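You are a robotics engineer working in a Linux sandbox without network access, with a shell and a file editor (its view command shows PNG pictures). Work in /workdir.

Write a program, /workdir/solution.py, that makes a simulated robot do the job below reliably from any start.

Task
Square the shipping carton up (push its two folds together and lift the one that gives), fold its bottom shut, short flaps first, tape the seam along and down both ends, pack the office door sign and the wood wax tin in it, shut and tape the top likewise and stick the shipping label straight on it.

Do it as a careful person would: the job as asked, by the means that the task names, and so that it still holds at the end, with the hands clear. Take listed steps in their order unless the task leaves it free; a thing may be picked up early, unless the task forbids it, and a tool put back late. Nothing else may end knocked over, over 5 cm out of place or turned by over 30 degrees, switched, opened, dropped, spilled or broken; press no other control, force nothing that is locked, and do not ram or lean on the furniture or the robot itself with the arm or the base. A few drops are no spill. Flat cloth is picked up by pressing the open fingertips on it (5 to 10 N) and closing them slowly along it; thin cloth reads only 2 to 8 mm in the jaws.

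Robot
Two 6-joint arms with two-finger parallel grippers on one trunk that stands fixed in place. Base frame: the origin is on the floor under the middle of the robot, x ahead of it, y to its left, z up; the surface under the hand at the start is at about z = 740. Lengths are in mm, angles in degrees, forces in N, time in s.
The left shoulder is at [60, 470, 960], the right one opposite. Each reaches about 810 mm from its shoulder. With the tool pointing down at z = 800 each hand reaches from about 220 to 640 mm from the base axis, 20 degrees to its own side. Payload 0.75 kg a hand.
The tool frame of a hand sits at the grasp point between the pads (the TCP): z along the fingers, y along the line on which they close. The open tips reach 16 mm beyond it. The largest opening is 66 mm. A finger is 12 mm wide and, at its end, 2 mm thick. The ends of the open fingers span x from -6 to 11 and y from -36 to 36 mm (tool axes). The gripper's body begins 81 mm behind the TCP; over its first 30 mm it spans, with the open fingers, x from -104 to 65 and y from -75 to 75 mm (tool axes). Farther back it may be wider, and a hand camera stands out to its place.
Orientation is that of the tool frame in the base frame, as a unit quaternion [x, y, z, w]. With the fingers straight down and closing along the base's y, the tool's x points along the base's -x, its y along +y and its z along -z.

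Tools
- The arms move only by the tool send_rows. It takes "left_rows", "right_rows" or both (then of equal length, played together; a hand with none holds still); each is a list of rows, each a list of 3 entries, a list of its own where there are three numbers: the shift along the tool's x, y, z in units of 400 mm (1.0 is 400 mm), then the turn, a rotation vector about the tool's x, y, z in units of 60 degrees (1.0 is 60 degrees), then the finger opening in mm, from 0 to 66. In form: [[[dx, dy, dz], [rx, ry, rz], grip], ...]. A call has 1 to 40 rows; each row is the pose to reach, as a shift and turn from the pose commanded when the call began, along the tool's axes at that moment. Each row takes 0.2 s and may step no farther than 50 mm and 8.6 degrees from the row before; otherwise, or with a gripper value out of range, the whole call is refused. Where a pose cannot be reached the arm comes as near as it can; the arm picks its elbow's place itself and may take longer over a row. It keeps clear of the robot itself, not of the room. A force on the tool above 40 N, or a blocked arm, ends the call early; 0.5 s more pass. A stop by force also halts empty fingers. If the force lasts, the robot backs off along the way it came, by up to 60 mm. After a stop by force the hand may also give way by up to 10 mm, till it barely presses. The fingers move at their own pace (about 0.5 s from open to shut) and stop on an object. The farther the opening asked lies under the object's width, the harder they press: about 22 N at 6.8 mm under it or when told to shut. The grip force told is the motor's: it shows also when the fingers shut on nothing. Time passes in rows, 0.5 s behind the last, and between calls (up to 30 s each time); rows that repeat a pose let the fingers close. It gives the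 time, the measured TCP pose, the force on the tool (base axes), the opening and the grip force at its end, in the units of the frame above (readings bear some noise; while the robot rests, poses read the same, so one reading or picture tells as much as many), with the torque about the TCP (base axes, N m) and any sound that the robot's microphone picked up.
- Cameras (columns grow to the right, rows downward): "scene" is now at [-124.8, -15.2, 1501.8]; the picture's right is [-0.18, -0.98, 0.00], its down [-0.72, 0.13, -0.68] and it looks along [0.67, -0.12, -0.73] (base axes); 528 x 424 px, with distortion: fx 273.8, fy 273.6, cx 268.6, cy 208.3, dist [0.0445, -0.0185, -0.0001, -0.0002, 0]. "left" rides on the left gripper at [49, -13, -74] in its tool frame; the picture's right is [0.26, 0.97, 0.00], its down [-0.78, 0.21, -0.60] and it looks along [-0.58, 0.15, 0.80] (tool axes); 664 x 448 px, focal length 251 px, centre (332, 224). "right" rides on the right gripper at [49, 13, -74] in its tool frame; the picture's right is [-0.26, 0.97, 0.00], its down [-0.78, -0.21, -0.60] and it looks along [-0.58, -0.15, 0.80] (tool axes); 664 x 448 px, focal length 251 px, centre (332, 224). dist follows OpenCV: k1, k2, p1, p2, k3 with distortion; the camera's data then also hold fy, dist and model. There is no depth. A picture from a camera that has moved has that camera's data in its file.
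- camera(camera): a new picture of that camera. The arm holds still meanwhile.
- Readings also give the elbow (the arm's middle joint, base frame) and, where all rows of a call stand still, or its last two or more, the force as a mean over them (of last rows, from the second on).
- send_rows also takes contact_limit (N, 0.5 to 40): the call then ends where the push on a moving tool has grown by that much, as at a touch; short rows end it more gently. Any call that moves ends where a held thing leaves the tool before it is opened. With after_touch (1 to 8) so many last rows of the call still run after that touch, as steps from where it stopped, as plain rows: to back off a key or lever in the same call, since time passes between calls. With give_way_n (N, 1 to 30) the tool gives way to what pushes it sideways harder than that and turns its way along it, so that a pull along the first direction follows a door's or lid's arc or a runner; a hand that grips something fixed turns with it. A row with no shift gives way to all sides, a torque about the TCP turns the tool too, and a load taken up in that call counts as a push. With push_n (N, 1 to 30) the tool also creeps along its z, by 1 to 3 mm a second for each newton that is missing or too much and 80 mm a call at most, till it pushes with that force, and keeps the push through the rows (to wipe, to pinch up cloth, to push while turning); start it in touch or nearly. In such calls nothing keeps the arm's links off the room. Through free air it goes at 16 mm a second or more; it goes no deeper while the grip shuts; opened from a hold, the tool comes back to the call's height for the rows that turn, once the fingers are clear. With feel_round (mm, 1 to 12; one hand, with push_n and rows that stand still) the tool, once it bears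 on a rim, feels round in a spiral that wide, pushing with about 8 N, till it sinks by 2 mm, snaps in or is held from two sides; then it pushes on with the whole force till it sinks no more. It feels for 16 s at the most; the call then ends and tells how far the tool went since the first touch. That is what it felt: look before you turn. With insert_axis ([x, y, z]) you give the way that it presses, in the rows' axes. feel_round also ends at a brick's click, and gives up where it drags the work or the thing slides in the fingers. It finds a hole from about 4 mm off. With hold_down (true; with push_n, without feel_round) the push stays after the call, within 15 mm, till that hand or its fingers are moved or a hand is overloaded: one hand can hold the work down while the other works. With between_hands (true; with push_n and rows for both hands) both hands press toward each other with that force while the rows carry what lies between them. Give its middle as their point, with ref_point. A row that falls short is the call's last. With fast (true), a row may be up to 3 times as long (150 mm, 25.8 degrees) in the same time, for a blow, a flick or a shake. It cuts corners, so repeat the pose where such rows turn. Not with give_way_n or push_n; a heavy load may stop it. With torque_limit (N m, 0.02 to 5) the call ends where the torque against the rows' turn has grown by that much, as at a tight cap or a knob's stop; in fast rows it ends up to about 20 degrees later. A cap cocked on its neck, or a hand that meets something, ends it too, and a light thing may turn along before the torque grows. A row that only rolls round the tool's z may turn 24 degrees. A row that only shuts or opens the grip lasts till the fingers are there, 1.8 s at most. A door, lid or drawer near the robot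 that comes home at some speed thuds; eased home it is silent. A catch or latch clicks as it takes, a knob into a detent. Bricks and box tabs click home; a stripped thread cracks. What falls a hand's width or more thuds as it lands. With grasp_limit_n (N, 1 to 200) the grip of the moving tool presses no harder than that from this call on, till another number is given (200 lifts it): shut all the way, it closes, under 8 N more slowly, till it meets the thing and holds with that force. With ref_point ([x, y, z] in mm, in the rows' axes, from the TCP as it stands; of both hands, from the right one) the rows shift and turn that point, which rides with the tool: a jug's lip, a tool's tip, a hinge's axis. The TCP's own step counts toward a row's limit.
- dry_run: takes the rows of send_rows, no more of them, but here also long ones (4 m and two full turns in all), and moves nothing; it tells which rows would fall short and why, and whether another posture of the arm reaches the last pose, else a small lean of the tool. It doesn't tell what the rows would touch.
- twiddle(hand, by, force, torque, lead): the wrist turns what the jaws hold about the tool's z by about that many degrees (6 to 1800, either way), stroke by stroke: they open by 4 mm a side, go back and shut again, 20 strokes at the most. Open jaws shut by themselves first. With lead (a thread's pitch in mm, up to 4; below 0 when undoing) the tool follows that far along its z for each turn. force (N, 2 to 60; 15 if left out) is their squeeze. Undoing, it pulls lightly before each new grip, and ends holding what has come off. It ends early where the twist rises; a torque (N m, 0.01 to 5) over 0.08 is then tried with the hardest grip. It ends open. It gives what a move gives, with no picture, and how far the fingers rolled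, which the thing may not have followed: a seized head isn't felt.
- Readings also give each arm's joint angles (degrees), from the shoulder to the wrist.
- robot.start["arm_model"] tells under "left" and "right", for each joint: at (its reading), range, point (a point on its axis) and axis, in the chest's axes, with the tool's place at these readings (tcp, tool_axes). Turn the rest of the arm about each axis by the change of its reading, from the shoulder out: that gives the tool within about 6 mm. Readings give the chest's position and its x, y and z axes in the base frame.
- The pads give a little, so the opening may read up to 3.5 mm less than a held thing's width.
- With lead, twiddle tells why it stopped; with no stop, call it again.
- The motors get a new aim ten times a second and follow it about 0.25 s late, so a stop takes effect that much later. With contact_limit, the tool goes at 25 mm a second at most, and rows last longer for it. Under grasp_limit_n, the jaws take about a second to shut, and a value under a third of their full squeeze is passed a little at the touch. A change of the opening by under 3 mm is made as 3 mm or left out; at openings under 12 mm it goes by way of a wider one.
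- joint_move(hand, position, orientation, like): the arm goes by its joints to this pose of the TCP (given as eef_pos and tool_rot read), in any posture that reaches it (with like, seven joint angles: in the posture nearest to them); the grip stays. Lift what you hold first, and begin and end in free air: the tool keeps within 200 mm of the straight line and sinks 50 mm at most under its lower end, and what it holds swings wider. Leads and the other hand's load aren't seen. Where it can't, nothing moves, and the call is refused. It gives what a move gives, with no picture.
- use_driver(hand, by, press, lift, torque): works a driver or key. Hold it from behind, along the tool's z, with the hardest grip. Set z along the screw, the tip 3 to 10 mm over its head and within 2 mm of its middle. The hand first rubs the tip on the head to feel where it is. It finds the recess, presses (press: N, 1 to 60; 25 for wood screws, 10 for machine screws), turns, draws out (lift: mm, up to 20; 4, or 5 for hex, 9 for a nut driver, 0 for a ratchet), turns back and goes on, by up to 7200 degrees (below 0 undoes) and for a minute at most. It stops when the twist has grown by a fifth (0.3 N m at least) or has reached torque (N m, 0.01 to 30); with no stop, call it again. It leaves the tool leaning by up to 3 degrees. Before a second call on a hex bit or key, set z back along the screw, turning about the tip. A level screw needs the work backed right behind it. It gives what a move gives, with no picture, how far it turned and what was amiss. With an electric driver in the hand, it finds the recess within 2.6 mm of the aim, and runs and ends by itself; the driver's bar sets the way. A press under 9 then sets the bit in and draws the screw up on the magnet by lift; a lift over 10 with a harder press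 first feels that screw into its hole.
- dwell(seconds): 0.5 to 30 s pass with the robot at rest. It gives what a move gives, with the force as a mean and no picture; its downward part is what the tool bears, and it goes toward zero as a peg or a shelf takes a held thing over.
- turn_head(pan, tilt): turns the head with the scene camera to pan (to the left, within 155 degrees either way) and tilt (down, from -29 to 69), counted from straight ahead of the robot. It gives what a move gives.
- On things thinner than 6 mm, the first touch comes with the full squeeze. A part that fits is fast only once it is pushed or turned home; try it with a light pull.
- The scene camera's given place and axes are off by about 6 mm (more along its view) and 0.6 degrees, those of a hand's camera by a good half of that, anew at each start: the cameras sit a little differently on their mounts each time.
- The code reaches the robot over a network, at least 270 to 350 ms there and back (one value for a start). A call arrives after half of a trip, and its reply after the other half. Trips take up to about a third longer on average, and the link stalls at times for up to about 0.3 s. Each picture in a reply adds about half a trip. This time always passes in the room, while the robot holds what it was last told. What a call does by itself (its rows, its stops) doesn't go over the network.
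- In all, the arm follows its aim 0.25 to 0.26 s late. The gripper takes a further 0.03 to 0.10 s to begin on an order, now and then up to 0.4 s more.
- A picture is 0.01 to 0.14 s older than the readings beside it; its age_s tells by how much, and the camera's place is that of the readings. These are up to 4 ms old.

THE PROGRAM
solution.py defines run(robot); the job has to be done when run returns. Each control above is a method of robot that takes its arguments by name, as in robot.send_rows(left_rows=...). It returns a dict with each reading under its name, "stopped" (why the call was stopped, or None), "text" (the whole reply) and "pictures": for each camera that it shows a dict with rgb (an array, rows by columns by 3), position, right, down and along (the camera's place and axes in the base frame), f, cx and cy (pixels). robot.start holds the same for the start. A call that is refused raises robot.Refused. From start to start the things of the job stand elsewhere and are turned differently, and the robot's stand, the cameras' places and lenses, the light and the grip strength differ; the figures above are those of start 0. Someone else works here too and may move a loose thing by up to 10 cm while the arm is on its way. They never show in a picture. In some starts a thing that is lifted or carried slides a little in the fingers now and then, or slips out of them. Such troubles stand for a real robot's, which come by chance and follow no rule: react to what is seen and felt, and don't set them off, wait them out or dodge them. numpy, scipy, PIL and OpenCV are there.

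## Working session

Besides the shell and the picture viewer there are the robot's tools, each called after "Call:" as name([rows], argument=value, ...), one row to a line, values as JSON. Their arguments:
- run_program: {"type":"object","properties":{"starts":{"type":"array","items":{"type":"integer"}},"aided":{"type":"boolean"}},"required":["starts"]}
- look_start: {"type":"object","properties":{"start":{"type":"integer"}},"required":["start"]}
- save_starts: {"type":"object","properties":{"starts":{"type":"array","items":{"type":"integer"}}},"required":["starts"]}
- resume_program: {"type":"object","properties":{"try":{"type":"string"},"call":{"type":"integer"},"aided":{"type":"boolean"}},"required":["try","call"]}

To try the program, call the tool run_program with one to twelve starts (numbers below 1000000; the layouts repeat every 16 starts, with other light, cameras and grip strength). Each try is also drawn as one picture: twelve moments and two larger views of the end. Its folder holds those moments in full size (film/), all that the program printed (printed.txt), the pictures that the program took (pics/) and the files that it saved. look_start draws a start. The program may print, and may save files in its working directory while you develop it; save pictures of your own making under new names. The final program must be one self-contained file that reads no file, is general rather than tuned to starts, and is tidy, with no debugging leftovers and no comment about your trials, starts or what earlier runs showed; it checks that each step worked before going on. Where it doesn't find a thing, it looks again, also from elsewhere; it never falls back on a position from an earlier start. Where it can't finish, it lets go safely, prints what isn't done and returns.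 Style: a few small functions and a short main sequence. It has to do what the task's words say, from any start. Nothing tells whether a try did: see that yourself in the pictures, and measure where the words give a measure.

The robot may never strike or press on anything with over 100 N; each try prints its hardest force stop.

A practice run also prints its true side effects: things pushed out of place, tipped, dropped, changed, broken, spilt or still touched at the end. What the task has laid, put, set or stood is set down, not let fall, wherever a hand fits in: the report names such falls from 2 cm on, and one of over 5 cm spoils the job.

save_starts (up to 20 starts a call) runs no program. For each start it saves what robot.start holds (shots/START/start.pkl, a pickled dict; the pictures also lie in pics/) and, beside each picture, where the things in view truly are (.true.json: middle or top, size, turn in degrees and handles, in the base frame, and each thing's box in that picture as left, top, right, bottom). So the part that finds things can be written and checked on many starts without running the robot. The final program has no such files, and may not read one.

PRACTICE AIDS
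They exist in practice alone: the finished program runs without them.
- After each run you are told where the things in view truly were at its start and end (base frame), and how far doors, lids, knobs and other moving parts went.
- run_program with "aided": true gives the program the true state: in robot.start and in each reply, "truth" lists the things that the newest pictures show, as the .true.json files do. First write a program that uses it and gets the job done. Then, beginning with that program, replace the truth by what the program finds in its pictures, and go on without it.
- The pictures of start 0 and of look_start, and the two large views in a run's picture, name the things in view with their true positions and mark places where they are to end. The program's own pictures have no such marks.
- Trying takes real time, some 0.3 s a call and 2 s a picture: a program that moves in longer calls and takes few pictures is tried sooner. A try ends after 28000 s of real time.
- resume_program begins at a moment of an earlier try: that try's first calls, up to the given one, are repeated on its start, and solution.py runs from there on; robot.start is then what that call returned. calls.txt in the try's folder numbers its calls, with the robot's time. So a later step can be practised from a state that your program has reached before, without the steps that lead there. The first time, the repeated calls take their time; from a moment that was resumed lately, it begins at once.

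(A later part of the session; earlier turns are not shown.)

```bash
cd /workdir/dev; cat core.py motion.py
```

```text
import cv2
import numpy as np
from scipy.ndimage import gaussian_filter1d, map_coordinates
from scipy.spatial.transform import Rotation

HANDS = ('left', 'right')
X, Y, Z = np.eye(3)
TABLE = 740.0
TIP = 16.0


class Trouble(Exception):
    """A step did not work."""


def check(condition, complaint):
    if not condition:
        raise Trouble(complaint)


# ---------------------------------------------------------------- geometry

def V(*a):
    return np.array(a, float)


def norm(v):
    return float(np.linalg.norm(v))


def unit(v):
    return np.asarray(v, float) / norm(v)


def cos(deg):
    return np.cos(np.radians(deg))


def sin(deg):
    return np.sin(np.radians(deg))


def wrap(deg, period=360):
    return (deg + period / 2) % period - period / 2


def heading(v):
    return float(np.degrees(np.arctan2(v[1], v[0])))


def bearing(deg):
    return V(cos(deg), sin(deg), 0)


def turn_by(vec):
    return cv2.Rodrigues(np.radians(np.asarray(vec, float)))[0]


def turn_of(R):
    return np.degrees(Rotation.from_matrix(R).as_rotvec())


def rot(axis, deg):
    return turn_by(unit(axis) * deg)


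def frame(z, y):
    """Tool axes with the fingers along z, closing as nearly along y as can be."""
    z = unit(z)
    y = unit(y - z * (y @ z))
    return np.column_stack([np.cross(y, z), y, z])


class Pose:
    """A place with level axes: u at the heading yaw, v to its left, z up."""

    def __init__(self, x, y, yaw, z=TABLE):
        self.o, self.yaw = V(x, y, z), float(yaw)
        self.u, self.v = bearing(yaw), bearing(yaw + 90)

    def __call__(self, u, v=0.0, z=0.0):
        return self.o + self.u * u + self.v * v + Z * z

    @property
    def values(self):
        return V(*self.o[:2], self.yaw)

    def at(self, z):
        return Pose(*self.values, z)

    def raised(self, by):
        return self.at(self.o[2] + by)

    def toward(self, other, t):
        x, y, z = self.o + (other.o - self.o) * t
        return Pose(x, y, self.yaw + (other.yaw - self.yaw) * t, z)

    def near(self, other, mm, degrees):
        return norm((self.o - other.o)[:2]) < mm and abs(wrap(self.yaw - other.yaw, 180)) < degrees

    def local(self, points):
        return (np.asarray(points) - self.o) @ np.column_stack([self.u, self.v, Z])

    def outline(self, u0, u1, v0, v1):
        corners = [self(u0, v0), self(u1, v0), self(u1, v1), self(u0, v1), self(u0, v0)]
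        return np.vstack([np.linspace(a, b, int(norm(b - a) / 15) + 2) for a, b in zip(corners, corners[1:])])

    def gap(self, points, u0, u1, v0, v1):
        """Distance of the nearest point from a rectangle; negative inside."""
        u, v = self.local(points).T[:2]
        du, dv = np.maximum(u0 - u, u - u1), np.maximum(v0 - v, v - v1)
        return float((np.hypot(np.maximum(du, 0), np.maximum(dv, 0)) + np.minimum(np.maximum(du, dv), 0)).min())


# ---------------------------------------------------------------- arm model

SHOULDER = {'left': V(60, 470, 960), 'right': V(60, -470, 960)}
MIRROR = {'left': -1, 'right': 1}
FLANGE = frame(X, Y)
REACH = 602.0
STIFFNESS = V(1.5, 4.5, 3.5, 1.0, 2.5, 0.2)
LOW, HIGH = V(-170, -100, 20, -172, -102, -172), V(170, 68.5, 170, 172, 123, 172)


def links(hand, q):
    """Elbow, wrist, TCP and tool axes at the joint angles q."""
    s = MIRROR[hand]
    waist = rot(Z, s * q[0])
    elbow = SHOULDER[hand] + waist @ rot(Y, q[1]) @ V(60, 0, 300)
    R = waist @ rot(Y, q[1] + q[2] - 90)
    wrist = elbow + 300 * R[:, 0]
    R = R @ rot(X, s * q[3]) @ rot(Y, q[4]) @ rot(X, s * q[5])
    return elbow, wrist, wrist + 200 * R[:, 0], R @ FLANGE


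def forward(hand, q):
    return links(hand, q)[2:]


def inverse(hand, p, R, bend):
    """Joint angles for a tool pose, with the wrist bent down (bend 1) or up (-1); beyond reach, for the nearest."""
    s, w = MIRROR[hand], p - 200 * R[:, 2] - SHOULDER[hand]
    d, upper, kink = np.clip(norm(w), 50, REACH), np.hypot(60, 300), np.arctan2(60, 300)
    q0 = heading(w)
    q1 = np.degrees(np.arctan2(norm(w[:2]), w[2]) - np.arccos((upper ** 2 + d * d - 9e4) / (2 * upper * d)) - kink)
    q2 = 180 - np.degrees(np.arccos((upper ** 2 + 9e4 - d * d) / (600 * upper)) - kink)
    M = (rot(Z, q0) @ rot(Y, q1 + q2 - 90)).T @ R @ FLANGE.T
    a, b, c = np.degrees([np.arctan2(bend * M[1, 0], -bend * M[2, 0]), np.arccos(np.clip(M[0, 0], -1, 1)),
                          np.arctan2(bend * M[0, 1], bend * M[0, 2])])
    return V(s * q0, q1, q2, s * a, bend * b, s * c)


def spare_reach(hand, p, R):
    return REACH - norm(p - 200 * R[:, 2] - SHOULDER[hand])


def ease(hand, poses):
    """How far (degrees, or twice as many mm) a path stays from the arm's limits and from a straight wrist."""
    least, last = 99.0, None
    for p, R, *_ in poses:
        q = inverse(hand, p, R, 1)
        if last is not None and np.abs(q - last).max() > 170:
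            return -50
        least, last = min(least, spare_reach(hand, p, R) / 2, (q - LOW).min(), (HIGH - q).min(), q[4] - 8), q
    return least


def loaded(hand, p, R, *loads):
    """The pose to command so that the soft arm stands at (p, R) while it exerts these (force, point) loads."""
    q, torque = inverse(hand, p, R, 1), np.zeros(6)
    p, R = forward(hand, q)
    for k, nudge in enumerate(np.eye(6) * .1):
        p2, R2 = forward(hand, q + nudge)
        torque[k] = sum(force @ (p2 + R2 @ R.T @ (point - p) - point) for force, point in loads) / np.radians(100)
    return forward(hand, q + torque / STIFFNESS)


def reaching(hand, point, R, grip=None, ahead=TIP, force=None):
    """The waypoint with the fingertips at the point, exerting that force. Far out, the hand leans to its shoulder."""
    for _ in range(30):
        if spare_reach(hand, point - ahead * R[:, 2], R) > 14:
            break
        R = rot(np.cross(R[:, 2], point - SHOULDER[hand]), 1) @ R
    p = point - ahead * R[:, 2]
    return (p, R, grip) if force is None else (*loaded(hand, p, R, (force, point)), grip)


# ---------------------------------------------------------------- motion

REST = {'left': (V(240, 430, 1070), rot(Y, -20) @ frame(-Z, Y)), 'right': (V(230, -490, 1070), rot(Y, -20) @ frame(-Z, Y))}


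class Arm:
    """One arm. Poses are true ones: the calibrated errors are taken out on the way to the motors."""

    def __init__(self, hand, reading):
        self.hand = hand
        self.offsets, self.base, self.trim = np.zeros(6), np.zeros(3), np.zeros(6)
        self.read(reading)
        self.adopt(self.raw)
        self.lost = True
        self.grip = float(np.clip(self.width, 0, 66))

    def read(self, reading):
        def get(name):
            return reading[self.hand + '_' + name]

        self.raw = V(*get('eef_pos')), Rotation.from_quat(get('tool_rot')).as_matrix()
        self.q = np.delete(V(*get('joint angles')), 2)
        self.force, self.width = V(*get('force')), get('width')

    @property
    def pose(self):
        p, R = forward(self.hand, self.q + self.offsets)
        return p + self.base, R

    @property
    def tip(self):
        p, R = self.pose
        return p + TIP * R[:, 2]

    def shifted(self, p, R, sign):
        """The pose with the joint offsets added or taken off. The wrist's fades out where its way is uncertain."""
        q = inverse(self.hand, p, R, 1 if self.q[4] > 0 else -1)
        return forward(self.hand, q + sign * self.offsets * V(1, 1, 1, 1, min(1, abs(q[4]) / 15), 1))

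    def command(self, p, R):
        return self.shifted(p + self.trim[:3] - self.base, turn_by(self.trim[3:]) @ R, -1)

    def adopt(self, sent):
        """Takes note of a commanded pose that the robot has set by itself."""
        p, R = self.shifted(*sent, 1)
        self.sent, self.aim = sent, (p + self.base - self.trim[:3], turn_by(-self.trim[3:]) @ R)

    def miss(self):
        p, R = self.pose
        return np.r_[self.aim[0] - p, turn_of(self.aim[1] @ R.T)]

    def arc(self, p, R, grip=None):
        """Waypoints of a move on which the tool's point goes straight, and its axes turn as the joints find easiest."""
        q0, q1 = inverse(self.hand, *self.aim, 1), inverse(self.hand, p, R, 1)
        steps = np.linspace(0, 1, int(np.abs(q1 - q0).max() / 6) + 2)[1:]
        bowed = [forward(self.hand, q0 + (q1 - q0) * t) for t in steps]
        straight = [(self.aim[0] + (p - self.aim[0]) * t, axes) for t, (_, axes) in zip(steps, bowed)]
        if ease(self.hand, [self.aim] + straight) < min(5, ease(self.hand, [self.aim]) - 2, ease(self.hand, [(p, R)]) - 2):
            straight = [(V(*b[:2], max(b[2], s[2])), axes) for (b, axes), (s, _) in zip(bowed, straight)]
        return [(*pose, grip) for pose in straight]


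def between(a, b, t):
    return a[0] + (b[0] - a[0]) * t, a[1] @ turn_by(turn_of(a[1].T @ b[1]) * t)


def paced(start, poses):
    """The start and the poses, none of them farther from the one before than a row may step."""
    path = [start]
    for pose in poses:
        steps = max(norm(pose[0] - path[-1][0]) / 49, norm(turn_of(path[-1][1].T @ pose[1])) / 7.8)
        path.append(pose if steps < 1 else between(path[-1], pose, 1 / steps))
    return path


def row(base, pose, grip):
    return [list(base[1].T @ (pose[0] - base[0]) / 400), list(turn_of(base[1].T @ pose[1]) / 60), float(grip)]


def together(*stations):
    return {hand: [station[hand] for station in stations] for hand in HANDS}


class Bot:
    def __init__(self, robot):
        self.robot, self.heard = robot, ''
        self.arms = {hand: Arm(hand, robot.start) for hand in HANDS}
        self.left, self.right = self.arms.values()
        self.errors = {'scene': np.zeros(6), 'left': np.zeros(15), 'right': np.zeros(15)}
        self.gains = {}

    def call(self, name, **args):
        try:
            reply = getattr(self.robot, name)(**args)
        except self.robot.Refused as refusal:
            raise Trouble(str(refusal)) from None
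        if 'left_eef_pos' in reply:
            for arm in self.arms.values():
                arm.read(reply)
        if reply.get('stopped'):
            for arm in self.arms.values():
                if arm.hand + '_rows' not in args:
                    arm.adopt(arm.raw)
                arm.lost = True
        self.heard += reply['text'].partition('heard:')[2].partition('\n')[0]
        return reply

    def view(self, name):
        picture = self.call('camera', camera=name)['pictures'][name]
        view = View(picture, name, self.arms[name].q if name in HANDS else None, self.errors[name], self.gains.get(name))
        self.gains[name] = view.gains
        return view

    def correct(self, errors):
        self.errors = errors
        for hand, arm in self.arms.items():
            arm.offsets, arm.base = errors[hand][6:12], errors[hand][12:]
            arm.adopt(arm.sent)

    def sample(self, paths, step, turn):
        """Cuts waypoints (place[, axes[, opening]]; None keeps one) into rows that the hands play together."""
        now = {h: (*self.arms[h].aim, self.arms[h].grip) for h in paths}
        dense = {h: [] for h in paths}
        for k in range(max(map(len, paths.values()))):
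            goal = {}
            for h, path in paths.items():
                given = (*path[min(k, len(path) - 1)], None, None)
                goal[h] = tuple(old if new is None else new for old, new in zip(now[h], given))
            n = max(max(norm(goal[h][0] - now[h][0]) / step, norm(turn_of(now[h][1].T @ goal[h][1])) / turn)
                    for h in paths)
            n = max(1, int(np.ceil(n)))
            for h in paths:
                dense[h] += [(*between(now[h], goal[h], i / n), goal[h][2]) for i in range(1, n + 1)]
            now = goal
        return dense

    def play(self, dense, options):
        """Sends one call's rows, and tells why it was stopped, if it was."""
        sent = {h: paced(self.arms[h].sent, [self.arms[h].command(p, R) for p, R, _ in d]) for h, d in dense.items()}
        rows = {h + '_rows': [row(s[0], pose, w[2]) for pose, w in zip(s[1:], dense[h])] for h, s in sent.items()}
        reply = self.call('send_rows', **rows, **options)
        stopped = reply['stopped'] or 'a pose is out of reach' * ('out of reach' in reply['text'])
        for h, s in sent.items():
            arm = self.arms[h]
            arm.grip, arm.lost = dense[h][-1][2], arm.lost or bool(stopped) or 'push_n' in options
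            if 'as far along' in stopped:
                k = int(stopped.split('row ')[1].split()[0])
                line = s[k][0] - s[k - 1][0]
                arm.adopt(between(s[k - 1], s[k], (arm.raw[0] - s[k - 1][0]) @ line / max(line @ line, 1e-6)))
            elif stopped:
                arm.adopt(arm.raw)
            else:
                arm.sent, arm.aim = s[-1], dense[h][-1][:2]
        return stopped

    def push_on(self, step=30, turn=6.5, hold=0, **args):
        """Moves the named hands through their waypoints till something stops them, and tells what did."""
        paths = {h: args.pop(h) for h in HANDS if h in args}
        dense = self.sample({h: p if isinstance(p, list) else [p] for h, p in paths.items()}, step, turn)
        dense = {h: d + d[-1:] * hold for h, d in dense.items()}
        stopped = ''
        while not stopped and next(iter(dense.values())):
            n = min(40, len(next(iter(dense.values()))))
            for h, d in dense.items():
                n = min([n] + [k for k in range(1, n) if norm(turn_of(self.arms[h].aim[1].T @ d[k][1])) > 100])
            stopped = self.play({h: d[:n] for h, d in dense.items()}, args)
            dense = {h: d[n:] for h, d in dense.items()}
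        return stopped

    def move(self, **args):
        stopped = self.push_on(**args)
        check(not stopped, stopped)

    def can_follow(self, hand, path):
        """Whether the arm can fly to these waypoints and go through them without meeting the robot's body."""
        arm = self.arms[hand]
        rows = [row(arm.sent, arm.command(p, R), arm.grip) for p, R, *_ in (arm.arc(*path[0])[::2] + path)[-40:]]
        return 'short by' not in self.call('dry_run', **{hand + '_rows': rows})['text']

    def grip(self, hold=2, **openings):
        self.move(hold=hold, **{h: (None, None, opening) for h, opening in openings.items()})

    def fly(self, **goals):
        """Moves through free air."""
        for h in goals:
            if self.arms[h].lost or self.arms[h].q[4] < 0:
                self.resync(h)
            self.arms[h].trim = np.zeros(6)
            self.arms[h].adopt(self.arms[h].sent)
        self.move(step=38, **{h: self.arms[h].arc(*goal) for h, goal in goals.items()})

    def rest(self, *hands):
        away = [h for h in hands or HANDS if self.arms[h].lost or norm(self.arms[h].aim[0] - REST[h][0]) > 1]
        if away:
            self.fly(**{h: REST[h] for h in away})

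    def settle(self, *hands, tolerance=1.5, tries=3):
        """Takes out the sag and lag of the soft joints."""
        most = V(9, 9, 9, 3, 3, 3)
        for _ in range(tries):
            off = [h for h in hands if norm(self.arms[h].miss() * V(1, 1, 1, 1.5, 1.5, 1.5)) > tolerance]
            if not off:
                return
            for h in off:
                self.arms[h].trim += np.clip(self.arms[h].miss() * V(1, 1, 1, .7, .7, .7), -most, most)
            self.move(**{h: self.arms[h].aim for h in off})

    def resync(self, hand):
        """Makes the commanded pose a known one again, with the wrist bent down."""
        arm = self.arms[hand]
        q = np.clip(inverse(hand, *arm.raw, 1), LOW + 1, HIGH - 1)
        p, R = forward(hand, q)
        try:
            self.call('joint_move', hand=hand, position=list(p), like=list(np.insert(q, 2, 0)),
                      orientation=list(Rotation.from_matrix(R).as_quat()))
        except Trouble:
            return
        arm.trim, arm.lost = np.zeros(6), False
        arm.adopt((p, R))
```

```bash
cd /workdir/dev; cat vision.py bench.py
```

```text
# ---------------------------------------------------------------- vision

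def level_grid(xs, ys, z):
    xs, ys = np.meshgrid(xs, ys)
    return np.dstack([xs, ys, np.full(xs.shape, z)])


TABLE_TINT = V(.865, .985, 1.15)
TABLE_TOP = level_grid(np.arange(330, 650, 5), np.arange(-500, 340, 5), TABLE).reshape(-1, 3)


class View:
    """A picture with the place and axes of its camera, and its colours."""

    def __init__(self, picture, name, q, error, gains=None):
        self.name, self.q = name, q
        self.given = V(*picture['position']), np.column_stack([picture[way] for way in ('right', 'down', 'along')])
        self.eye, self.axes = true_camera(self, error)
        self.focal, self.centre = V(picture['f'], picture.get('fy', picture['f'])), V(picture['cx'], picture['cy'])
        self.dist = picture.get('dist', np.zeros(5))
        rgb = cv2.GaussianBlur(picture['rgb'].astype(np.float32), (0, 0), .6)
        self.gains = self.white_balance(rgb) if gains is None else gains
        r, g, b = (rgb * self.gains).astype(np.float32).transpose(2, 0, 1)
        warm, red, light = (r - b) / (r + b + 20), (r - g) / (r + g + 20), (r + g + b) / 3
        rosy, table = (r - 2 * g + b) / (r + g + 30), (warm < -.05) & (light > 35)
        bare = self.at(light, TABLE_TOP)[self.at(table, TABLE_TOP) > .9]
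        usual = np.median(bare) if len(bare) > 50 else 120
        white = (light > min(1.35 * usual, 225)) & (abs(warm) < .09)
        self.warm, self.light, self.table = warm, light, table
        self.colours = {
            'card': (r - b, (warm > .07) & (red < .2), table),
            'wood': (r - b, (warm > .12) & (red > .15) & (red < .33), table),
            'gun': (r - b, (warm > .2) & (red > .17), warm < .15),
            'red': (rosy * 200, rosy > .19, rosy < .19),
            'lid': (g - b, (warm > .01) & (red < .085) & (light > .9 * usual), warm < .01),
            'paper': (light, white, ~white & (warm < .2)),
        }

    def white_balance(self, rgb):
        """The gains that give the bluest part of the table top its known tint."""
        seen = np.column_stack([self.at(rgb[..., k], TABLE_TOP) for k in range(3)])
        seen = seen[(seen.sum(1) > 150) & (seen.max(1) < 245)]
        if len(seen) < 100:
            return np.ones(3)
        warm = seen[:, 0] / seen[:, 2]
        tint = np.median(seen[warm < np.percentile(warm, 45)], 0)
        return np.clip(TABLE_TINT * tint.mean() / tint, .85, 1.15)

    def sees(self, points):
        return (points - self.eye) @ self.axes

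    def pixels(self, seen):
        xy = seen[..., :2] / np.maximum(seen[..., 2:], 1)
        r2 = np.minimum((xy ** 2).sum(-1, keepdims=True), 2.5)
        return self.centre + self.focal * xy * (1 + r2 * (self.dist[0] + r2 * (self.dist[1] + r2 * self.dist[4])))

    def sample(self, image, pixels):
        return map_coordinates(image.astype(np.float32), [pixels[..., 1], pixels[..., 0]], order=1)

    def at(self, image, points):
        return self.sample(image, self.pixels(self.sees(points)))

    def fit(self, colour, shape, guess, spread, radii):
        x, (count,) = refine([self], colour, lambda x: [[self.sees(solid) for solid in shape(x)]], guess, spread, radii)
        return x, count

    def bears_out(self, colour, solids):
        """The share of the solids' outline that has their colour within and another beyond."""
        contrast, inside, _ = self.colours[colour]
        seen = [self.sees(solid) for solid in solids]
        weights, normals = self.outline(seen)
        within, beyond = (self.pixels(weights @ np.vstack(seen)) + normals * k for k in (-2, 2))
        falls = self.sample(contrast / (self.light + 20), within) / 2 > self.sample(contrast / (self.light + 20), beyond)
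        return self.sample(inside, within) @ falls / (len(falls) + 1)

    def outline(self, solids):
        """Points on the outline of convex solids (camera axes), as weights of their corners, and the outward ways."""
        flat = [self.focal * s[:, :2] / np.maximum(s[:, 2:], 1) for s in solids]
        starts = np.cumsum([0] + [len(s) for s in solids])
        hulls, samples, normals = [], [], []
        for s, xy, start in zip(solids, flat, starts):
            if s[:, 2].min() < 8:
                continue
            ring = cv2.convexHull(xy.astype(np.float32), returnPoints=False).ravel()
            sides = xy[np.roll(ring, -1)] - xy[ring]
            lengths = np.hypot(*sides.T)
            out = sides[:, ::-1] * V(1, -1) / np.maximum(lengths, 1e-6)[:, None]
            hulls.append((out, (out * xy[ring]).sum(1)))
            for i, j, length, n in zip(ring, np.roll(ring, -1), lengths, out):
                count = min(int(length / 2.5 + .7), 20)
                samples += [(start + i, start + j, (k + .5) / count) for k in range(count)]
                normals += [n] * count
        weights, normals = np.zeros((len(samples), starts[-1])), np.reshape(normals, (-1, 2))
        for row, (i, j, t) in zip(weights, samples):
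            row[[i, j]] = 1 - t, t
        seen = weights @ np.vstack(solids)
        free = np.ones(len(seen), bool)
        for step in (.03, 3):
            probe = self.focal * seen[:, :2] / seen[:, 2:] + normals * step
            for out, limit in hulls:
                free &= (probe @ out.T - limit).max(1) > 0
        return weights[free], normals[free]

    def edges(self, solids, colour, radius):
        """The outline's points for which the picture shows an edge nearby, their outward ways and the edges' pixels."""
        contrast, inside, outside = self.colours[colour]
        weights, normals = self.outline(solids)
        steps = np.arange(-radius - 3, radius + 3.1, .5)
        line = self.pixels(weights @ np.vstack(solids))[:, None] + normals[:, None] * steps[:, None]
        fall = -gaussian_filter1d(self.sample(contrast, line), 1.2, order=1)
        fits = (self.sample(inside, line[:, 2:-10]) > .5) & (self.sample(outside, line[:, 11:-1]) > .5)
        peak = (fall[:, 6:-6] >= fall[:, 5:-7]) & (fall[:, 6:-6] > fall[:, 7:-5])
        score = fall[:, 6:-6] * fits * peak / (1 + (steps[6:-6] / radius) ** 2)
        found = np.flatnonzero(score.max(1, initial=0) > 1)
        k = score[found].argmax(1) + 6
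        before, top, after = (fall[found, k + i] for i in (-1, 0, 1))
        shift = (before - after) / (before - 2 * top + after) / 4
        return weights[found], normals[found], line[found, k] + normals[found] * shift[:, None]


def refine(views, colour, seen, guess, spread, radii):
    """Fits the values x, known to lie about spread from the guess, so that the outlines seen(x) meet the edges.

    seen(x) gives the solids in each view's camera axes. Also returns the number of edge points met in each view.
    """
    x, spread = V(*guess), V(*spread)
    for radius in radii:
        marks = [view.edges(solids, colour, radius) for view, solids in zip(views, seen(x))]

        def offsets(x):
            return [((view.pixels(weights @ np.vstack(solids)) - pixels) * normals).sum(1)
                    for view, solids, (weights, normals, pixels) in zip(views, seen(x), marks)]

        error = np.concatenate(offsets(x))
        slopes = np.column_stack([np.concatenate(offsets(x + nudge / 100)) - error for nudge in np.diag(spread)]) * 100
        step = np.zeros(len(x))
        for scale in np.geomspace(radius, max(radius / 6, .5), 8):
            trusted = slopes.T / (1 + ((error + slopes @ step) / scale) ** 2) / max(scale, 1.5) ** 2
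            step = -np.linalg.solve(trusted @ slopes + np.eye(len(x)), trusted @ error + (x - guess) / spread)
        x = x + step * spread
    return x, [int((abs(e) < 1).sum()) for e in offsets(x)]


def search(view, colour, shape, guess, reach, turns, cell=3):
    """Where, within reach of the guess (x, y, yaw, ...), the shape best covers its colour, and how well (up to 1)."""
    _, inside, outside = view.colours[colour]
    corners = np.vstack(shape(guess))
    z = corners[:, 2].mean()

    def shadow(points):
        return (view.eye + (points - view.eye) * (z - view.eye[2]) / (points[:, 2:] - view.eye[2]))[:, :2] - guess[:2]

    size, far = int(np.hypot(*shadow(corners).T).max() / cell * 1.1) + 6, int(reach / cell)
    grid = np.arange(-size - far, size + far + 1) * cell
    score = view.at(inside * 1. - outside, level_grid(guess[0] + grid, guess[1] + grid, z))
    best = -1, guess
    for turn in turns:
        x = V(*guess[:2], guess[2] + turn, *guess[3:])
        mask = np.zeros((2 * size + 1,) * 2, np.float32)
        for solid in shape(x):
            cv2.fillConvexPoly(mask, cv2.convexHull((shadow(solid) / cell + size).round().astype(np.int32)), 1)
        stencil = 2 * mask - cv2.dilate(mask, np.ones((9, 9)))
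        _, match, _, place = cv2.minMaxLoc(cv2.matchTemplate(score, stencil / abs(stencil).sum(), cv2.TM_CCORR))
        x[:2] += (V(*place) - far) * cell
        best = max(best, (match, x), key=lambda option: option[0])
    return best


# ---------------------------------------------------------------- shapes

def block(origin, *spans):
    """The corners of a block, given as (axis, from, to) three times."""
    (a, *da), (b, *db), (c, *dc) = spans
    return np.array([origin + a * i + b * j + c * k for i in da for j in db for k in dc])


def drum(centre, radius, *heights):
    ring = np.array([bearing(a) for a in range(0, 360, 15)]) * radius * 1.005
    return np.vstack([centre + ring + Z * z for z in heights])


def carton(shear, upper, lower):
    """Walls and flaps about the carton's middle: x along its length, z along its tube.

    The flaps' angles count inward, in the order: at -y, +x, +y, -x.
    """
    long, short = X * 110, bearing(shear) * 75
    folds = [-long - short, long - short, long + short, short - long]
    solids = []
    for k in range(4):
        middle, half = (folds[k] + folds[k - 3]) / 2, (110, 75)[k % 2]
        along = (folds[k - 3] - middle) / half
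        out = V(along[1], -along[0], 0)
        solids.append(block(middle, (along, -half, half), (out, 0, 4), (Z, -50.5, 50.5)))
        for up, angle in ((Z, upper[k]), (-Z, lower[k])):
            way, face = up * cos(angle) - out * sin(angle), out * cos(angle) + up * sin(angle)
            solids.append(block(middle + out * 2 + up * (50.5, 46.8)[k % 2], (along, 3 - half, half - 3), (way, 0, 76), (face, -2, 2)))
    return solids


def placed(solids, x, z=TABLE):
    return [solid @ rot(Z, x[2]).T + V(x[0], x[1], z) for solid in solids]


def lying(x):
    """The carton on a long wall: that wall's middle and yaw, and the shear."""
    centre = V(75 * cos(x[3]), 0, 4 + 75 * sin(x[3]))
    return placed([solid @ rot(X, 90).T + centre for solid in carton(x[3], [0] * 4, [0] * 4)], x)


def flat_carton(x):
    return lying(V(*x[:3], 2))


def inverted(x):
    """The carton standing on its open flaps: middle, yaw, shear and the upper flaps' angles."""
    return placed(carton(x[3], x[4:8], [0] * 4), x, TABLE + 126.5)


def upright(x):
    """The carton on its shut bottom: middle, yaw, shear and the top flaps' angles."""
    return placed(carton(x[3], x[4:8], [90] * 4), x, TABLE + 52.5)


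def sign_shape(x):
    return placed([block(0, (X, -75, 75), (Y, -22.5, 22.5), (Z, 0, 24))], x)


def tin_shape(x):
    return placed([drum(0, 24, 26)], x)


def bevelled(x0, x1, y0, y1, z0, z1):
    return np.vstack([block(0, (X, x0, x1), (Y, y0 + k, y1 - k), (Z, z0 + 3 - k, z1 - 3 + k)) for k in (0, 3)])


GUN_BODY = [drum(V(38, 8, 0), 54, -24, 25), bevelled(-151, -22, -28, -6.5, -15, 16)]
GUN_RED = [drum(V(41, 9, 0), 38.7, 21), bevelled(-152, -22, -28, -8.6, -14, 13)]


def gun_shape(x):
    return placed(GUN_BODY, x, TABLE + 29)


def label_shape(x, z=TABLE + 75):
    return placed([block(0, (X, -57, 57), (Y, -38, 38), (Z, 0, .2))], x, z)


# ---------------------------------------------------------------- calibration

SURVEY = {'left': [(300, 230, 930), (430, 120, 1000), (270, 60, 1040), (400, 10, 900),
                   (450, 200, 920), (330, -40, 960), (260, 130, 900), (380, 90, 1060)],
          'right': [(300, -130, 930), (450, -250, 1000), (280, -330, 1040), (440, -440, 900),
                    (420, -150, 920), (330, -420, 960), (250, -230, 900), (420, -300, 1060)]}


def survey_pose(hand, k, target):
    """A pose from which the hand's camera sees the target past the fingers, rolled further for each k."""
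    p = V(*SURVEY[hand][k])
    q = inverse(hand, p, frame(target - p, Y), 1)
    R = forward(hand, V(*q[:5], 42 * k - 147))[1] @ rot(Y, 12)
    return (p, R, 0) if ease(hand, [(p, R)]) > 6 else None


def true_camera(view, error):
    """Where a picture was truly taken from, given the camera's error and, for a hand's camera, its arm's."""
    eye, axes = view.given
    if view.name in HANDS:
        (p, R), (p2, R2) = forward(view.name, view.q), forward(view.name, view.q + error[6:12])
        eye, axes = p2 + error[12:] + R2 @ R.T @ (eye - p), R2 @ R.T @ axes
    return eye + axes @ error[:3], axes @ turn_by(error[3:6])


def solve_errors(views, flat):
    """The errors of the cameras and arms that make all views agree on the flat carton, and the edge points met."""
    def errors(x):
        return {'scene': x[3:9], 'left': x[9:24], 'right': x[24:]}

    def seen(x):
        solids, cameras = flat_carton(x), [true_camera(view, errors(x)[view.name]) for view in views]
        return [[(solid - eye) @ axes for solid in solids] for eye, axes in cameras]

    spread = [30, 30, 3, 6, 6, 9, .6, .6, .6] + [3, 3, 4, .4, .4, .4, .6, .4, .4, 2.5, 2.5, 3.5, 4, 4, 3] * 2
    x, counts = refine(views, 'card', seen, np.r_[flat, np.zeros(36)], spread, (50, 35, 20, 10, 5, 3, 2))
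    return errors(x), counts


# ---------------------------------------------------------------- the bench

PLATE = 185.0
TOPS = {lying: TABLE, inverted: TABLE + 181, upright: TABLE + 107}
LYING = [(lying, (shear,)) for shear in (2, 20, 40, 60, 80)]
ERECT = [(inverted, (shear, 0, 0, 0, 0)) for shear in (70, 90, 110)]
OPEN, SPREAD, FOLDED = (90, 0, 0, 0, 0), (90, -12, 0, -12, 0), (90, -10, 90, -10, 90)
AJAR, SHUT = (90, 50, 90, 50, 90), (90, 90, 90, 90, 90)


def grasp_axes(place):
    return frame(-Z * cos(14) + place.u * sin(14), place.v)


def grasp_ease(place):
    return ease('left', [(place(0, 0, 21), grasp_axes(place))])


class Thing:
    """A loose thing: its looks and bounds, the hand for it, its width in the jaws, and the part of the table to search."""

    def __init__(self, name, colour, shape, bounds, hand, width, region, turns):
        self.name, self.colour, self.shape, self.bounds = name, colour, shape, bounds
        self.hand, self.width, self.region, self.turns = hand, width, V(*region), turns
        self.place = self.home = self.axes = None
        self.held = False

    def outline(self, place=None):
        return (place or self.place).outline(*self.bounds)

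    def sight(self, view, guess, reach, turns):
        """Its place, if the view shows it within reach of the guess."""
        match, x = search(view, self.colour, self.shape, guess, reach, turns if len(self.turns) > 1 else [0])
        radii = (4, 3, 2, 2) if view.name == 'scene' else (16, 8, 4, 3)
        x, count = view.fit(self.colour, self.shape, x, (15, 15, 8), radii)
        return Pose(*x) if match > .45 and count > 10 else None

    def carried(self, place, z):
        """The hand's pose that holds it that far above a place."""
        return reaching(self.hand, place(0, 0, 21 + z), rot(Z, place.yaw) @ self.axes, ahead=0)[:2]

    def take(self, bot):
        bot.grip(**{self.hand: 0}, hold=3)
        self.held = abs(bot.arms[self.hand].width - self.width) < 5
        check(self.held, 'the %s was missed' % self.name)

    def still_held(self, bot):
        self.held = self.held and bot.arms[self.hand].width > self.width - 8
        return self.held

    def let_go(self, bot, opening):
        check(self.still_held(bot), 'the %s has slipped from the hand' % self.name)
        self.held = False
        bot.grip(**{self.hand: opening})


class Bench:
    """What is known of the table and the things on it."""

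    def __init__(self, bot):
        self.bot = bot
        self.edge = self.site = self.box = self.shape = self.state = self.grip = None
        self.sign = Thing('door sign', 'wood', sign_shape, (-75, 75, -23, 23), 'left', 45, (430, 150, 0), range(-90, 90, 6))
        self.tin = Thing('wax tin', 'lid', tin_shape, (-27, 27, -27, 27), 'left', 54, (430, 150, 0), [0])
        self.gun = Thing('tape gun', 'gun', gun_shape, (-154, 154, -62, 62), 'right', 22, (480, -520, 10), range(-80, 81, 5))
        self.label = Thing('label', 'paper', label_shape, (-57, 86, -60, 60), 'left', 0, (570, 130, 0), range(-60, 61, 5))
        self.things = self.sign, self.tin, self.gun, self.label

    def obstacles(self, *spared):
        return np.vstack([thing.outline() for thing in self.things if thing.place and thing not in spared])

    def glance(self, hand, target):
        """A picture of the target from the hand's camera, high above it."""
        away = bearing(heading(target - SHOULDER[hand]))
        R = frame(-Z * cos(20) + away * sin(20), np.cross(Z, away))
        self.bot.fly(**{hand: reaching(hand, target - away * 90 + Z * 270, R, 66)})
        return self.bot.view(hand)

    def find(self, thing, view=None):
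        """Looks for a thing with the scene camera, and then with a hand's camera from several places."""
        if view is None:
            self.bot.rest()
            view = self.bot.view('scene')
        place = thing.sight(view, thing.region, 180 if thing is self.label else 290, thing.turns)
        for dx, dy in ((0, 0), (-100, 120), (100, 120), (-100, -120), (100, -120)):
            if place is None:
                guess = thing.region + V(dx, dy, 0)
                place = thing.sight(self.glance(thing.hand, V(*guess[:2], TABLE)), guess, 140, thing.turns)
        check(place, 'the %s is not to be seen' % thing.name)
        thing.place = place
        return place

    def close_in(self, thing, hover):
        """Brings the hand to hover(place) over a thing, and follows the thing if it is not where it was."""
        for _ in range(5):
            before = thing.place
            self.bot.fly(**{thing.hand: hover(before)})
            place = thing.sight(self.bot.view(thing.hand), before.values, 120, range(-40, 41, 5))
            thing.place = place or self.find(thing)
            if place and place.near(before, 15, 8):
                return place
        raise Trouble('the %s does not stay in sight' % thing.name)

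    def sight_carton(self, view, states, guess, reach, turns):
        """How well the view bears out the best of these states, and its shape and values."""
        def fitted(shape, state):
            x = search(view, 'card', shape, V(*guess, *state), reach, turns, 5)[1]
            x = search(view, 'card', shape, x, 40, range(-10, 11, 5))[1]
            x = view.fit('card', shape, x, (15, 15, 6, 10, 15, 15, 15, 15)[:len(x)], (6, 4, 3, 2, 2))[0]
            return view.bears_out('card', shape(x)), shape, x

        return max((fitted(*state) for state in states), key=lambda option: option[0])

    def carton(self, *states, clear=True):
        """Finds the carton, in one of these states, with the hands out of the way. Gives the middle of its top."""
        if clear:
            self.bot.rest()
        view = self.bot.view('scene')
        best = self.sight_carton(view, states, self.box.values, 130, range(-40, 41, 5))
        if clear and best[0] < .75:
            wide = self.sight_carton(view, states, self.box.values, 280, range(-90, 90, 5))
            best = max(best, wide, key=lambda option: option[0])
        share, shape, x = best
        check(share > (.55 if clear else .3), 'the carton is not as it should be')
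        self.shape, self.state, self.box = shape, x[3:], Pose(*x[:3], TOPS[shape])
        return self.box

    def hover(self, **goals):
        """Flies to the carton, and makes sure that it is still where it was seen."""
        self.bot.fly(**goals)
        view, x = self.bot.view('scene'), np.r_[self.box.values, self.state]
        here, around = (search(view, 'card', self.shape, x, reach, turns)[0]
                        for reach, turns in ((6, [0]), (120, range(-30, 31, 6))))
        check(here > around - .07, 'the carton has been moved')

    def free_spot(self, thing):
        """A bare place on the left of the table, clear of the work on the carton."""
        xs, ys = np.arange(150, 750, 4), np.arange(150, 600, 4)
        view = self.bot.view('scene')
        bare = view.at(view.table, level_grid(xs, ys, TABLE)) > .5
        room = cv2.distanceTransform(cv2.medianBlur(bare.astype(np.uint8), 3), cv2.DIST_L2, 3) * 4

        def clearance(spot):
            cells = ((thing.outline(spot)[:, :2] - 150) / 4).round().astype(int)
            return min(room[cells[:, 1], cells[:, 0]].min(), spot.gap(self.obstacles(thing), *thing.bounds), 36)

        def merit(spot):
            return clearance(spot) + min(grasp_ease(spot), 10) - abs(spot.o[1] - 330) / 10 - (spot.o[0] - self.edge) / 12

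        spot = max((Pose(x, y, 0) for x in range(int(self.edge) + 50, 620, 10) for y in range(280, 430, 10)), key=merit)
        check(clearance(spot) > 12, 'there is no room for the %s' % thing.name)
        return spot


def calibrate(bot, bench):
    """Looks at the flat carton from many sides, to learn the errors of the arms and the cameras."""
    bot.call('turn_head', pan=0, tilt=54)
    for hand in HANDS:
        bot.view(hand)
    bot.rest()
    views = [bot.view('scene')]
    match, flat = search(views[0], 'card', flat_carton, V(450, -120, -90), 280, range(-70, 71, 4))
    check(match > .6, 'the flat carton is not to be seen')
    for k in range(8):
        poses = {hand: survey_pose(hand, k, Pose(*flat)(75)) for hand in HANDS}
        poses = {hand: pose for hand, pose in poses.items() if pose}
        if poses:
            bot.fly(**poses)
        views += [bot.view(hand) for hand in poses]
    bot.rest()
    views.append(bot.view('scene'))
    errors, counts = solve_errors(views, flat)
    check(min(counts[0], counts[-1], np.percentile(counts, 20)) > 45, 'the views of the carton disagree')
    bot.correct(errors)
    bench.box = Pose(*flat)


def survey(bot, bench):
    """Finds the table's near edge and the things on it."""
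    bot.rest()
    view, xs = bot.view('scene'), np.arange(150, 450, 2)
    share = view.at(view.table, level_grid(xs, np.arange(-400, 341, 20), TABLE)).mean(0)
    bench.edge = float(xs[gaussian_filter1d(share, 4, order=1).argmax()])
    bench.site = Pose(max(340, bench.edge + 75), -90, -35)
    for thing in bench.things:
        bench.find(thing, view)
```

```bash
cd /workdir/dev; cat dbg.py mk.py sub.py s.sh p.sh sq.sh show.py ld.py fk.sh; ls /workdir /workdir/runs | tail -40
```

```text
# ---------------------------------------------------------------- DEV ONLY
import pickle as _pk, base64 as _b64, traceback as _tb, json as _js
np.set_printoptions(precision=1, suppress=True, linewidth=190)
class _D: n=0; log={}; out=open('log.txt','w'); pics=[]; truth=None; t=0; known={}; step=0
def P_(*a): print(*a,file=_D.out,flush=True)
def T(name):
    for x in _D.truth or []:
        if x['name']==name: return x
def I_(v): return '['+' '.join('%d'%round(float(x)) for x in v)+']'
def tstate():
    o=[]
    for x in _D.truth or []:
        n=x['name']
        if n.startswith('shipping carton'):
            n=''.join(w[0] for w in n.split()[2:]) if 'back' not in n else 'B'+''.join(w[0] for w in n.split()[3:])
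            if 'now' in x:
                if abs(x['now'])>1 and n not in('Bw','rw') and not(n.endswith('bf') and _D.step>6 and x['now']>86): o.append('%s=%.0f'%(n,x['now']))
            elif n=='': o.append('C%s y%.0f t%s'%(I_(x['centre']),x['yaw'],x.get('tilt')))
    return ' '.join(sorted(o))
_call=Bot.call
def call(self,name,**a):
    r=_call(self,name,**a); _D.n+=1; _D.t=r.get('clock',_D.t)
    if r.get('truth'):
        _D.truth=r['truth']
        for x in r['truth']:
            if x['name'] in ('office door sign','wood wax tin','red tape gun','label feeder','leaflet','shipping label'):
                old=_D.known.get(x['name'])
                if old is not None and norm(V(*x['centre'])-old)>8 and not any(a.grip<1 for a in self.arms.values()) and (x['name'] in('label feeder','leaflet') or x['centre'][2]<775): P_('   MOVED',x['name'],I_(old),I_(x['centre']),x.get('tilt'))
                _D.known[x['name']]=V(*x['centre'])
    if name=='camera':
        _D.pics.append((_D.n,a['camera'],{k:v for k,v in r['pictures'][a['camera']].items() if k!='rgb'},{h:dict(x.__dict__) for h,x in self.arms.items()},_D.truth,dict(errors=self.errors,gains=self.gains.get(a['camera']),bench=_bs(_D.bench),step=_D.step)))
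        cv2.imwrite('p%03d_%s.png'%(_D.n,a['camera']),r['pictures'][a['camera']]['rgb'][:,:,::-1])
        if _D.step: P_('#%d pic %s'%(_D.n,a['camera']))
    ex=[l for l in r['text'].split('\n') if not l.startswith(('left_','right_','chest','head','clock','left joints','right joints','taken','stops so','stopped'))]
    if ex: P_('   !',' | '.join(ex)[:200])
    return r
Bot.call=call
_play=Bot.play
def play(self,dense,options):
    st=_play(self,dense,options)
    s='#%d %.0fs %s'%(_D.n,_D.t,next((f.name for f in _tb.extract_stack()[::-1] if f.name not in('play','push_on','move','fly','hover','rest','grip','settle','go','take','let_go','press_down')),''))
    for h in dense:
        a=self.arms[h]; m=-a.miss()
        s+=' %s%s e%s F%s w%.0f'%(h[0].upper(),I_(a.pose[0]),I_(m[:3]),I_(a.force),a.width)
    if _D.step: P_(s,('STOP '+st[11:70]) if st else '',tstate())
    return st
Bot.play=play
def _pv(p): return None if p is None else (*p.values,p.o[2])
def _vp(v): return None if v is None else Pose(*v)
def _bs(b): return dict(edge=b.edge,site=_pv(b.site),box=_pv(b.box),shape=b.shape and b.shape.__name__,state=b.state,grip=b.grip,things=[(_pv(t.place),_pv(t.home),t.held) for t in b.things])
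def _restore(b,s):
    b.edge,b.site,b.box,b.shape,b.state,b.grip=s['edge'],_vp(s['site']),_vp(s['box']),s['shape'] and globals()[s['shape']],s['state'],s['grip']
    for t,(p,h,held) in zip(b.things,s['things']): t.place,t.home,t.held=_vp(p),_vp(h),held
def _mark(bot,bench):
    _D.log[_D.n]=_pk.dumps(({h:a.__dict__ for h,a in bot.arms.items()},bot.errors,bot.gains,_bs(bench),_D.n,_D.step))
    _pk.dump(_D.log,open('states.pkl','wb')); _pk.dump(_D.pics,open('pics.pkl','wb'))
def tbox():
    c=T('shipping carton inside'); a,b=T('shipping carton'),T('shipping carton back wall')
    if a and b and a.get('tilt',0)>60: return (V(*a['centre'])+V(*b['centre']))[:2]/2,a['yaw']
    if a and a.get('tilt',0)<30 and c: return (V(*c['top'])+bearing(c['yaw']+90)*45)[:2],c['yaw']
_sc=Bench.sight_carton
def sight_carton(self,view,states,guess,reach,turns):
    m,shape,x=r=_sc(self,view,states,guess,reach,turns); t=tbox()
    P_('   CARTON %s %.2f'%(shape.__name__,m),I_(x),'err '+I_([*(x[:2]-t[0]),wrap(x[2]-t[1],180)]) if t else '',tstate())
    return r
Bench.sight_carton=sight_carton
_TN={'door sign':'office door sign','wax tin':'wood wax tin','tape gun':'red tape gun','label':'shipping label'}
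_sight=Thing.sight
def sight(self,view,guess,reach,turns):
    p=_sight(self,view,guess,reach,turns); t=T(_TN[self.name]); m=search(view,self.colour,self.shape,guess,reach,turns if len(self.turns)>1 else [0])[0]
    P_('   SIGHT',self.name,view.name,'%.2f'%m,p and I_(p.values),'err '+str(V(*(p.o[:2]-t['centre'][:2]),wrap(p.yaw-t['yaw']-90*(self.name=='label'),180)*(self.name!='wax tin'))) if p and t else t and t['centre'])
    return p
Thing.sight=sight
_sg=sight_grip
def sight_grip(bot,bench):
    try: _sg(bot,bench)
    finally:
        g=T('red tape gun'); e=''
        if g:
            (p,R),(A,pt)=bot.right.pose,gun_grip(bench.grip); e=R.T@(p-R@A.T@pt-V(*g['centre']))
        P_('   GRIP',bench.grip,e)
_go=Taper.go
def go(self,*a,**k):
    r=_go(self,*a,**k); t=tbox(); P_('   roller',a[:2],I_(r),'box moved '+I_([*self.bench.box.local(V(*t[0],0))[:2],wrap(t[1]-self.bench.box.yaw,180)]) if t else ''); return r
Taper.go=go
CAMP={'left':V(49,-13,-74),'right':V(49,13,-74)}
def camaxes(h):
    s=1 if h=='left' else -1
    a=unit(V(-.58,.15*s,.8)); r=unit(V(.26*s,.97,0)); r=unit(r-a*(r@a)); return np.column_stack([r,np.cross(a,r),a])
def dview(h,eye,target,up):
    a=unit(target-eye); r=unit(np.cross(a,up)); R=np.column_stack([r,np.cross(a,r),a])@camaxes(h).T
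    return eye-R@CAMP[h],R
def look(b,h,eye,target):
    opts=[]
    for a in range(0,360,30):
        d=unit(target-eye); up=rot(d,a)@unit(np.cross(d,Y+X*.1)); p=dview(h,eye,target,up); opts.append((min(ease(h,[p]),20)+min(p[0][2]-TIP-780,0)+min((p[0]+p[1]@V(-104,0,-95))[2]-800,0)-norm(turn_of(p[1].T@b.arms[h].aim[1]))/30,p))
    e,p=max(opts,key=lambda o:o[0])
    if e>-3: b.fly(**{h:p}); b.view(h); b.move(**{h:(b.arms[h].aim[0]+Z*80,)})
def run(robot):
    global TRIES; TRIES=globals().get('DEVTRIES',2)
    st=robot.start; extra=0
    if 'left_eef_pos' not in st:
        st=robot.dwell(seconds=.5); extra=1; r0=robot
        class W:
            start=st
            def __getattr__(s,k): return getattr(r0,k)
        robot=W()
    bot=Bot(robot); bench=_D.bench=Bench(bot); _D.truth=st.get('truth')
    if globals().get('RESUME'):
        arms,bot.errors,bot.gains,s,_D.n,_D.step=_pk.loads(_b64.b64decode(RESUME)); _D.n+=extra; _restore(bench,s)
        for h in HANDS: bot.arms[h].__dict__.update(arms[h])
    steps=plan(bench); out=[]
    try:
        while _D.step<min(len(steps),globals().get('LAST',99)):
            name,step,*args=steps[_D.step]; _mark(bot,bench); P_('=== %d %s #%d %.0fs'%(_D.step,name,_D.n,_D.t))
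            def logged(*a):
                try: step(*a)
                except Trouble as t: P_('*** TROUBLE',t); raise
            if not persist(bot,bench,logged,*args): print('FAILED at',name); P_('*** FAILED'); break
            _D.step+=1
    except Exception:
        P_(_tb.format_exc()); print(_tb.format_exc()[-600:])
    _mark(bot,bench); P_('=== end %d #%d %.0fs'%(_D.step,_D.n,_D.t)); print('step',_D.step,'%.0fs'%_D.t)
import sys,glob,pickle,base64,os
# mk.py LAST [run call] | mk.py final
a=sys.argv[1:]
open('/workdir/solution.py','w').write('def run(robot): raise SystemExit("build failed")')
parts=[p for p in open('/workdir/dev/parts.txt').read().split()]
src=''.join(open('/workdir/dev/'+p).read() for p in parts+['dbg.py']*(a[0]!='final'))
if a[0]!='final': src+='\nLAST=%s\n'%a[0]
if len(a)>1:
    run=sorted(glob.glob('/workdir/runs/'+a[1]+'*'))[-1]
    src+='\nRESUME=%r\n'%base64.b64encode(pickle.load(open(run+'/states.pkl','rb'))[int(a[2])]).decode()
    print(run)
open('/workdir/solution.py','w').write(src); compile(src,'s','exec')
def sub(f,*pairs):
    f='/workdir/dev/'+f; s=open(f).read()
    for a,b in zip(pairs[::2],pairs[1::2]):
        assert s.count(a)==1,(f,a,s.count(a)); s=s.replace(a,b)
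    open(f,'w').write(s)
def cut(f,a,b,new):
    f='/workdir/dev/'+f; s=open(f).read(); assert s.count(a)==1,(a,s.count(a)); i=s.index(a); j=s.index(b,i+1) if b else len(s)
    open(f,'w').write(s[:i]+new+s[j:])
# s.sh run [pattern]: summary lines of all starts of a run
for r in /workdir/runs/$1_*; do echo "## $(basename $r)"; grep -E "${2:-^===|TROUBLE|FAILED|STOP|MOVED|Error|CARTON}" $r/log.txt | sed 's/  */ /g' | cut -c1-${3:-170}; done
# p.sh run_start from to: log lines between two call numbers
r=$(ls -d /workdir/runs/$1* | head -1); awk -v a=$2 -v b=$3 '/^#[0-9]/{n=substr($1,2)+0} n>=a&&n<=b' $r/log.txt | sed 's/  */ /g' | grep -v "${5:-pic }" | cut -c1-${4:-190}
for r in /workdir/runs/$1_*; do awk -v r=$(basename $r) '/touch_table R/{k=4; next} k>0&&/square_up/{k--; s=$0; if(k==3) n=$1; sub(/^#[0-9]* [0-9]*s square_up/,"",s); gsub(/STOP.*comma|STOP.*limit a?/,"STOP",s); gsub(/[a-zA-Z]+f=[-0-9]* /,"",s); gsub(/ w0/,"",s); sub(/C\[[^]]*\] y-?[0-9]*/,"",s); if(k<3) sub(/L\[.*R\[/,"R[",s); sub(/L\[[^]]*\]/,"L",s); if(k<3) sub(/R\[[^]]*\] e\[[^]]*\]/,"",s); o=o" |"s; if(k==0){print substr(r,10),n,o; o=""}}' $r/log.txt; done | sed 's/  */ /g' | cut -c1-200
import sys,glob,os,pickle,numpy as np
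from PIL import Image, ImageDraw
sys.path.insert(0,'/workdir/dev'); from ov import proj
# show.py [run] [slice|n1,n2] [cols] [scale]
a=sys.argv[1:]
runs=sorted(glob.glob('/workdir/runs/*'))
run=runs[-1] if not a or a[0]=='-' else [r for r in runs if a[0] in os.path.basename(r)][-1]
ps=pickle.load(open(run+'/pics.pkl','rb'))
if len(a)>1 and a[1]!='-':
    ps=eval('ps[%s]'%a[1]) if ':' in a[1] else [p for p in ps if p[0] in [int(x) for x in a[1].split(',')]]
cols=int(a[2]) if len(a)>2 else 3; sc=float(a[3]) if len(a)>3 else 0.7
w,h=int(664*sc),int(448*sc)
W=Image.new('RGB',(w*cols,h*((len(ps)+cols-1)//cols)))
for k,(n,name,c,*_) in enumerate(ps):
    im=Image.open(run+'/p%03d_%s.png'%(n,name)).convert('RGB').point(lambda v:255*(v/255)**.8)
    if name=='scene':
        u,v=proj(c,[[float(os.environ.get('CX',400)),float(os.environ.get('CY',-130)),float(os.environ.get('CZ',880))]])[0]; s=c['f']*float(os.environ.get('ZM',.45))
        im=im.crop((int(u-s),int(v-s*.675),int(u+s),int(v+s*.675)))
    elif c['down'][2]>0: im=im.rotate(180)
    im=im.resize((w,h),Image.LANCZOS)
    ImageDraw.Draw(im).text((3,3),'%d %s'%(n,name),fill=(255,255,0))
    W.paste(im,((k%cols)*w,(k//cols)*h))
W.save('/tmp/m.png'); print(run,len(ps))
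import sys,glob,json,pickle,os,time; sys.path.insert(0,'/workdir/dev')
exec(''.join(open('/workdir/dev/'+p).read() for p in open('/workdir/dev/parts.txt').read().split()))
exec('def draw'+open('/workdir/dev/vt.py').read().split('def draw')[1])
np.set_printoptions(precision=1,suppress=True,linewidth=170)
def load(run,only=None,ns=None,steps=None):
    run=sorted(glob.glob('/workdir/runs/'+run))[-1] if '/' not in run else run
    out=[]
    for n,name,c,arms,truth,x in pickle.load(open(run+'/pics.pkl','rb')):
        if only and name not in only or ns and n not in ns or steps and x['step'] not in steps: continue
        c=dict(c); c['rgb']=cv2.imread(run+'/p%03d_%s.png'%(n,name))[:,:,::-1]
        v=View(c,name,arms[name]['q'] if name in HANDS else None,x['errors'][name],x['gains']); v.rgb=c['rgb']; v.n=n; v.arms=arms; v.th={t['name']:t for t in truth or []}; v.x=x; v.run=run
        b=x['bench']['box']; v.box=b and Pose(*b); out.append(v)
    return out
cd /workdir/dev; (python3 fake.py 0 1 2 3 4 5 6 7 > /tmp/f1 2>&1 & python3 fake.py 8 9 10 11 12 13 14 15 > /tmp/f2 2>&1; wait); cat /tmp/f1 /tmp/f2 | sed "s/'//g; s/  */ /g; s/: //g" | paste -sd' ' | sed 's/ \([0-9]* edge\)/\n\1/g' | cut -c1-330
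050_start9
051_start9
052_start9
053_start9
054_start9
055_start9
056_start9
057_start9
058_start9
059_start9
060_start9
061_start9
063_start12
063_start6
063_start8
063_start9
064_start0
064_start10
064_start13
064_start15
064_start2
064_start3
064_start6
064_start8
065_start0
066_start0
066_start10
066_start13
066_start15
066_start2
066_start8
067_start0
067_start13
067_start15
067_start8
068_start0
068_start13
068_start15
068_start8
069_start13
```

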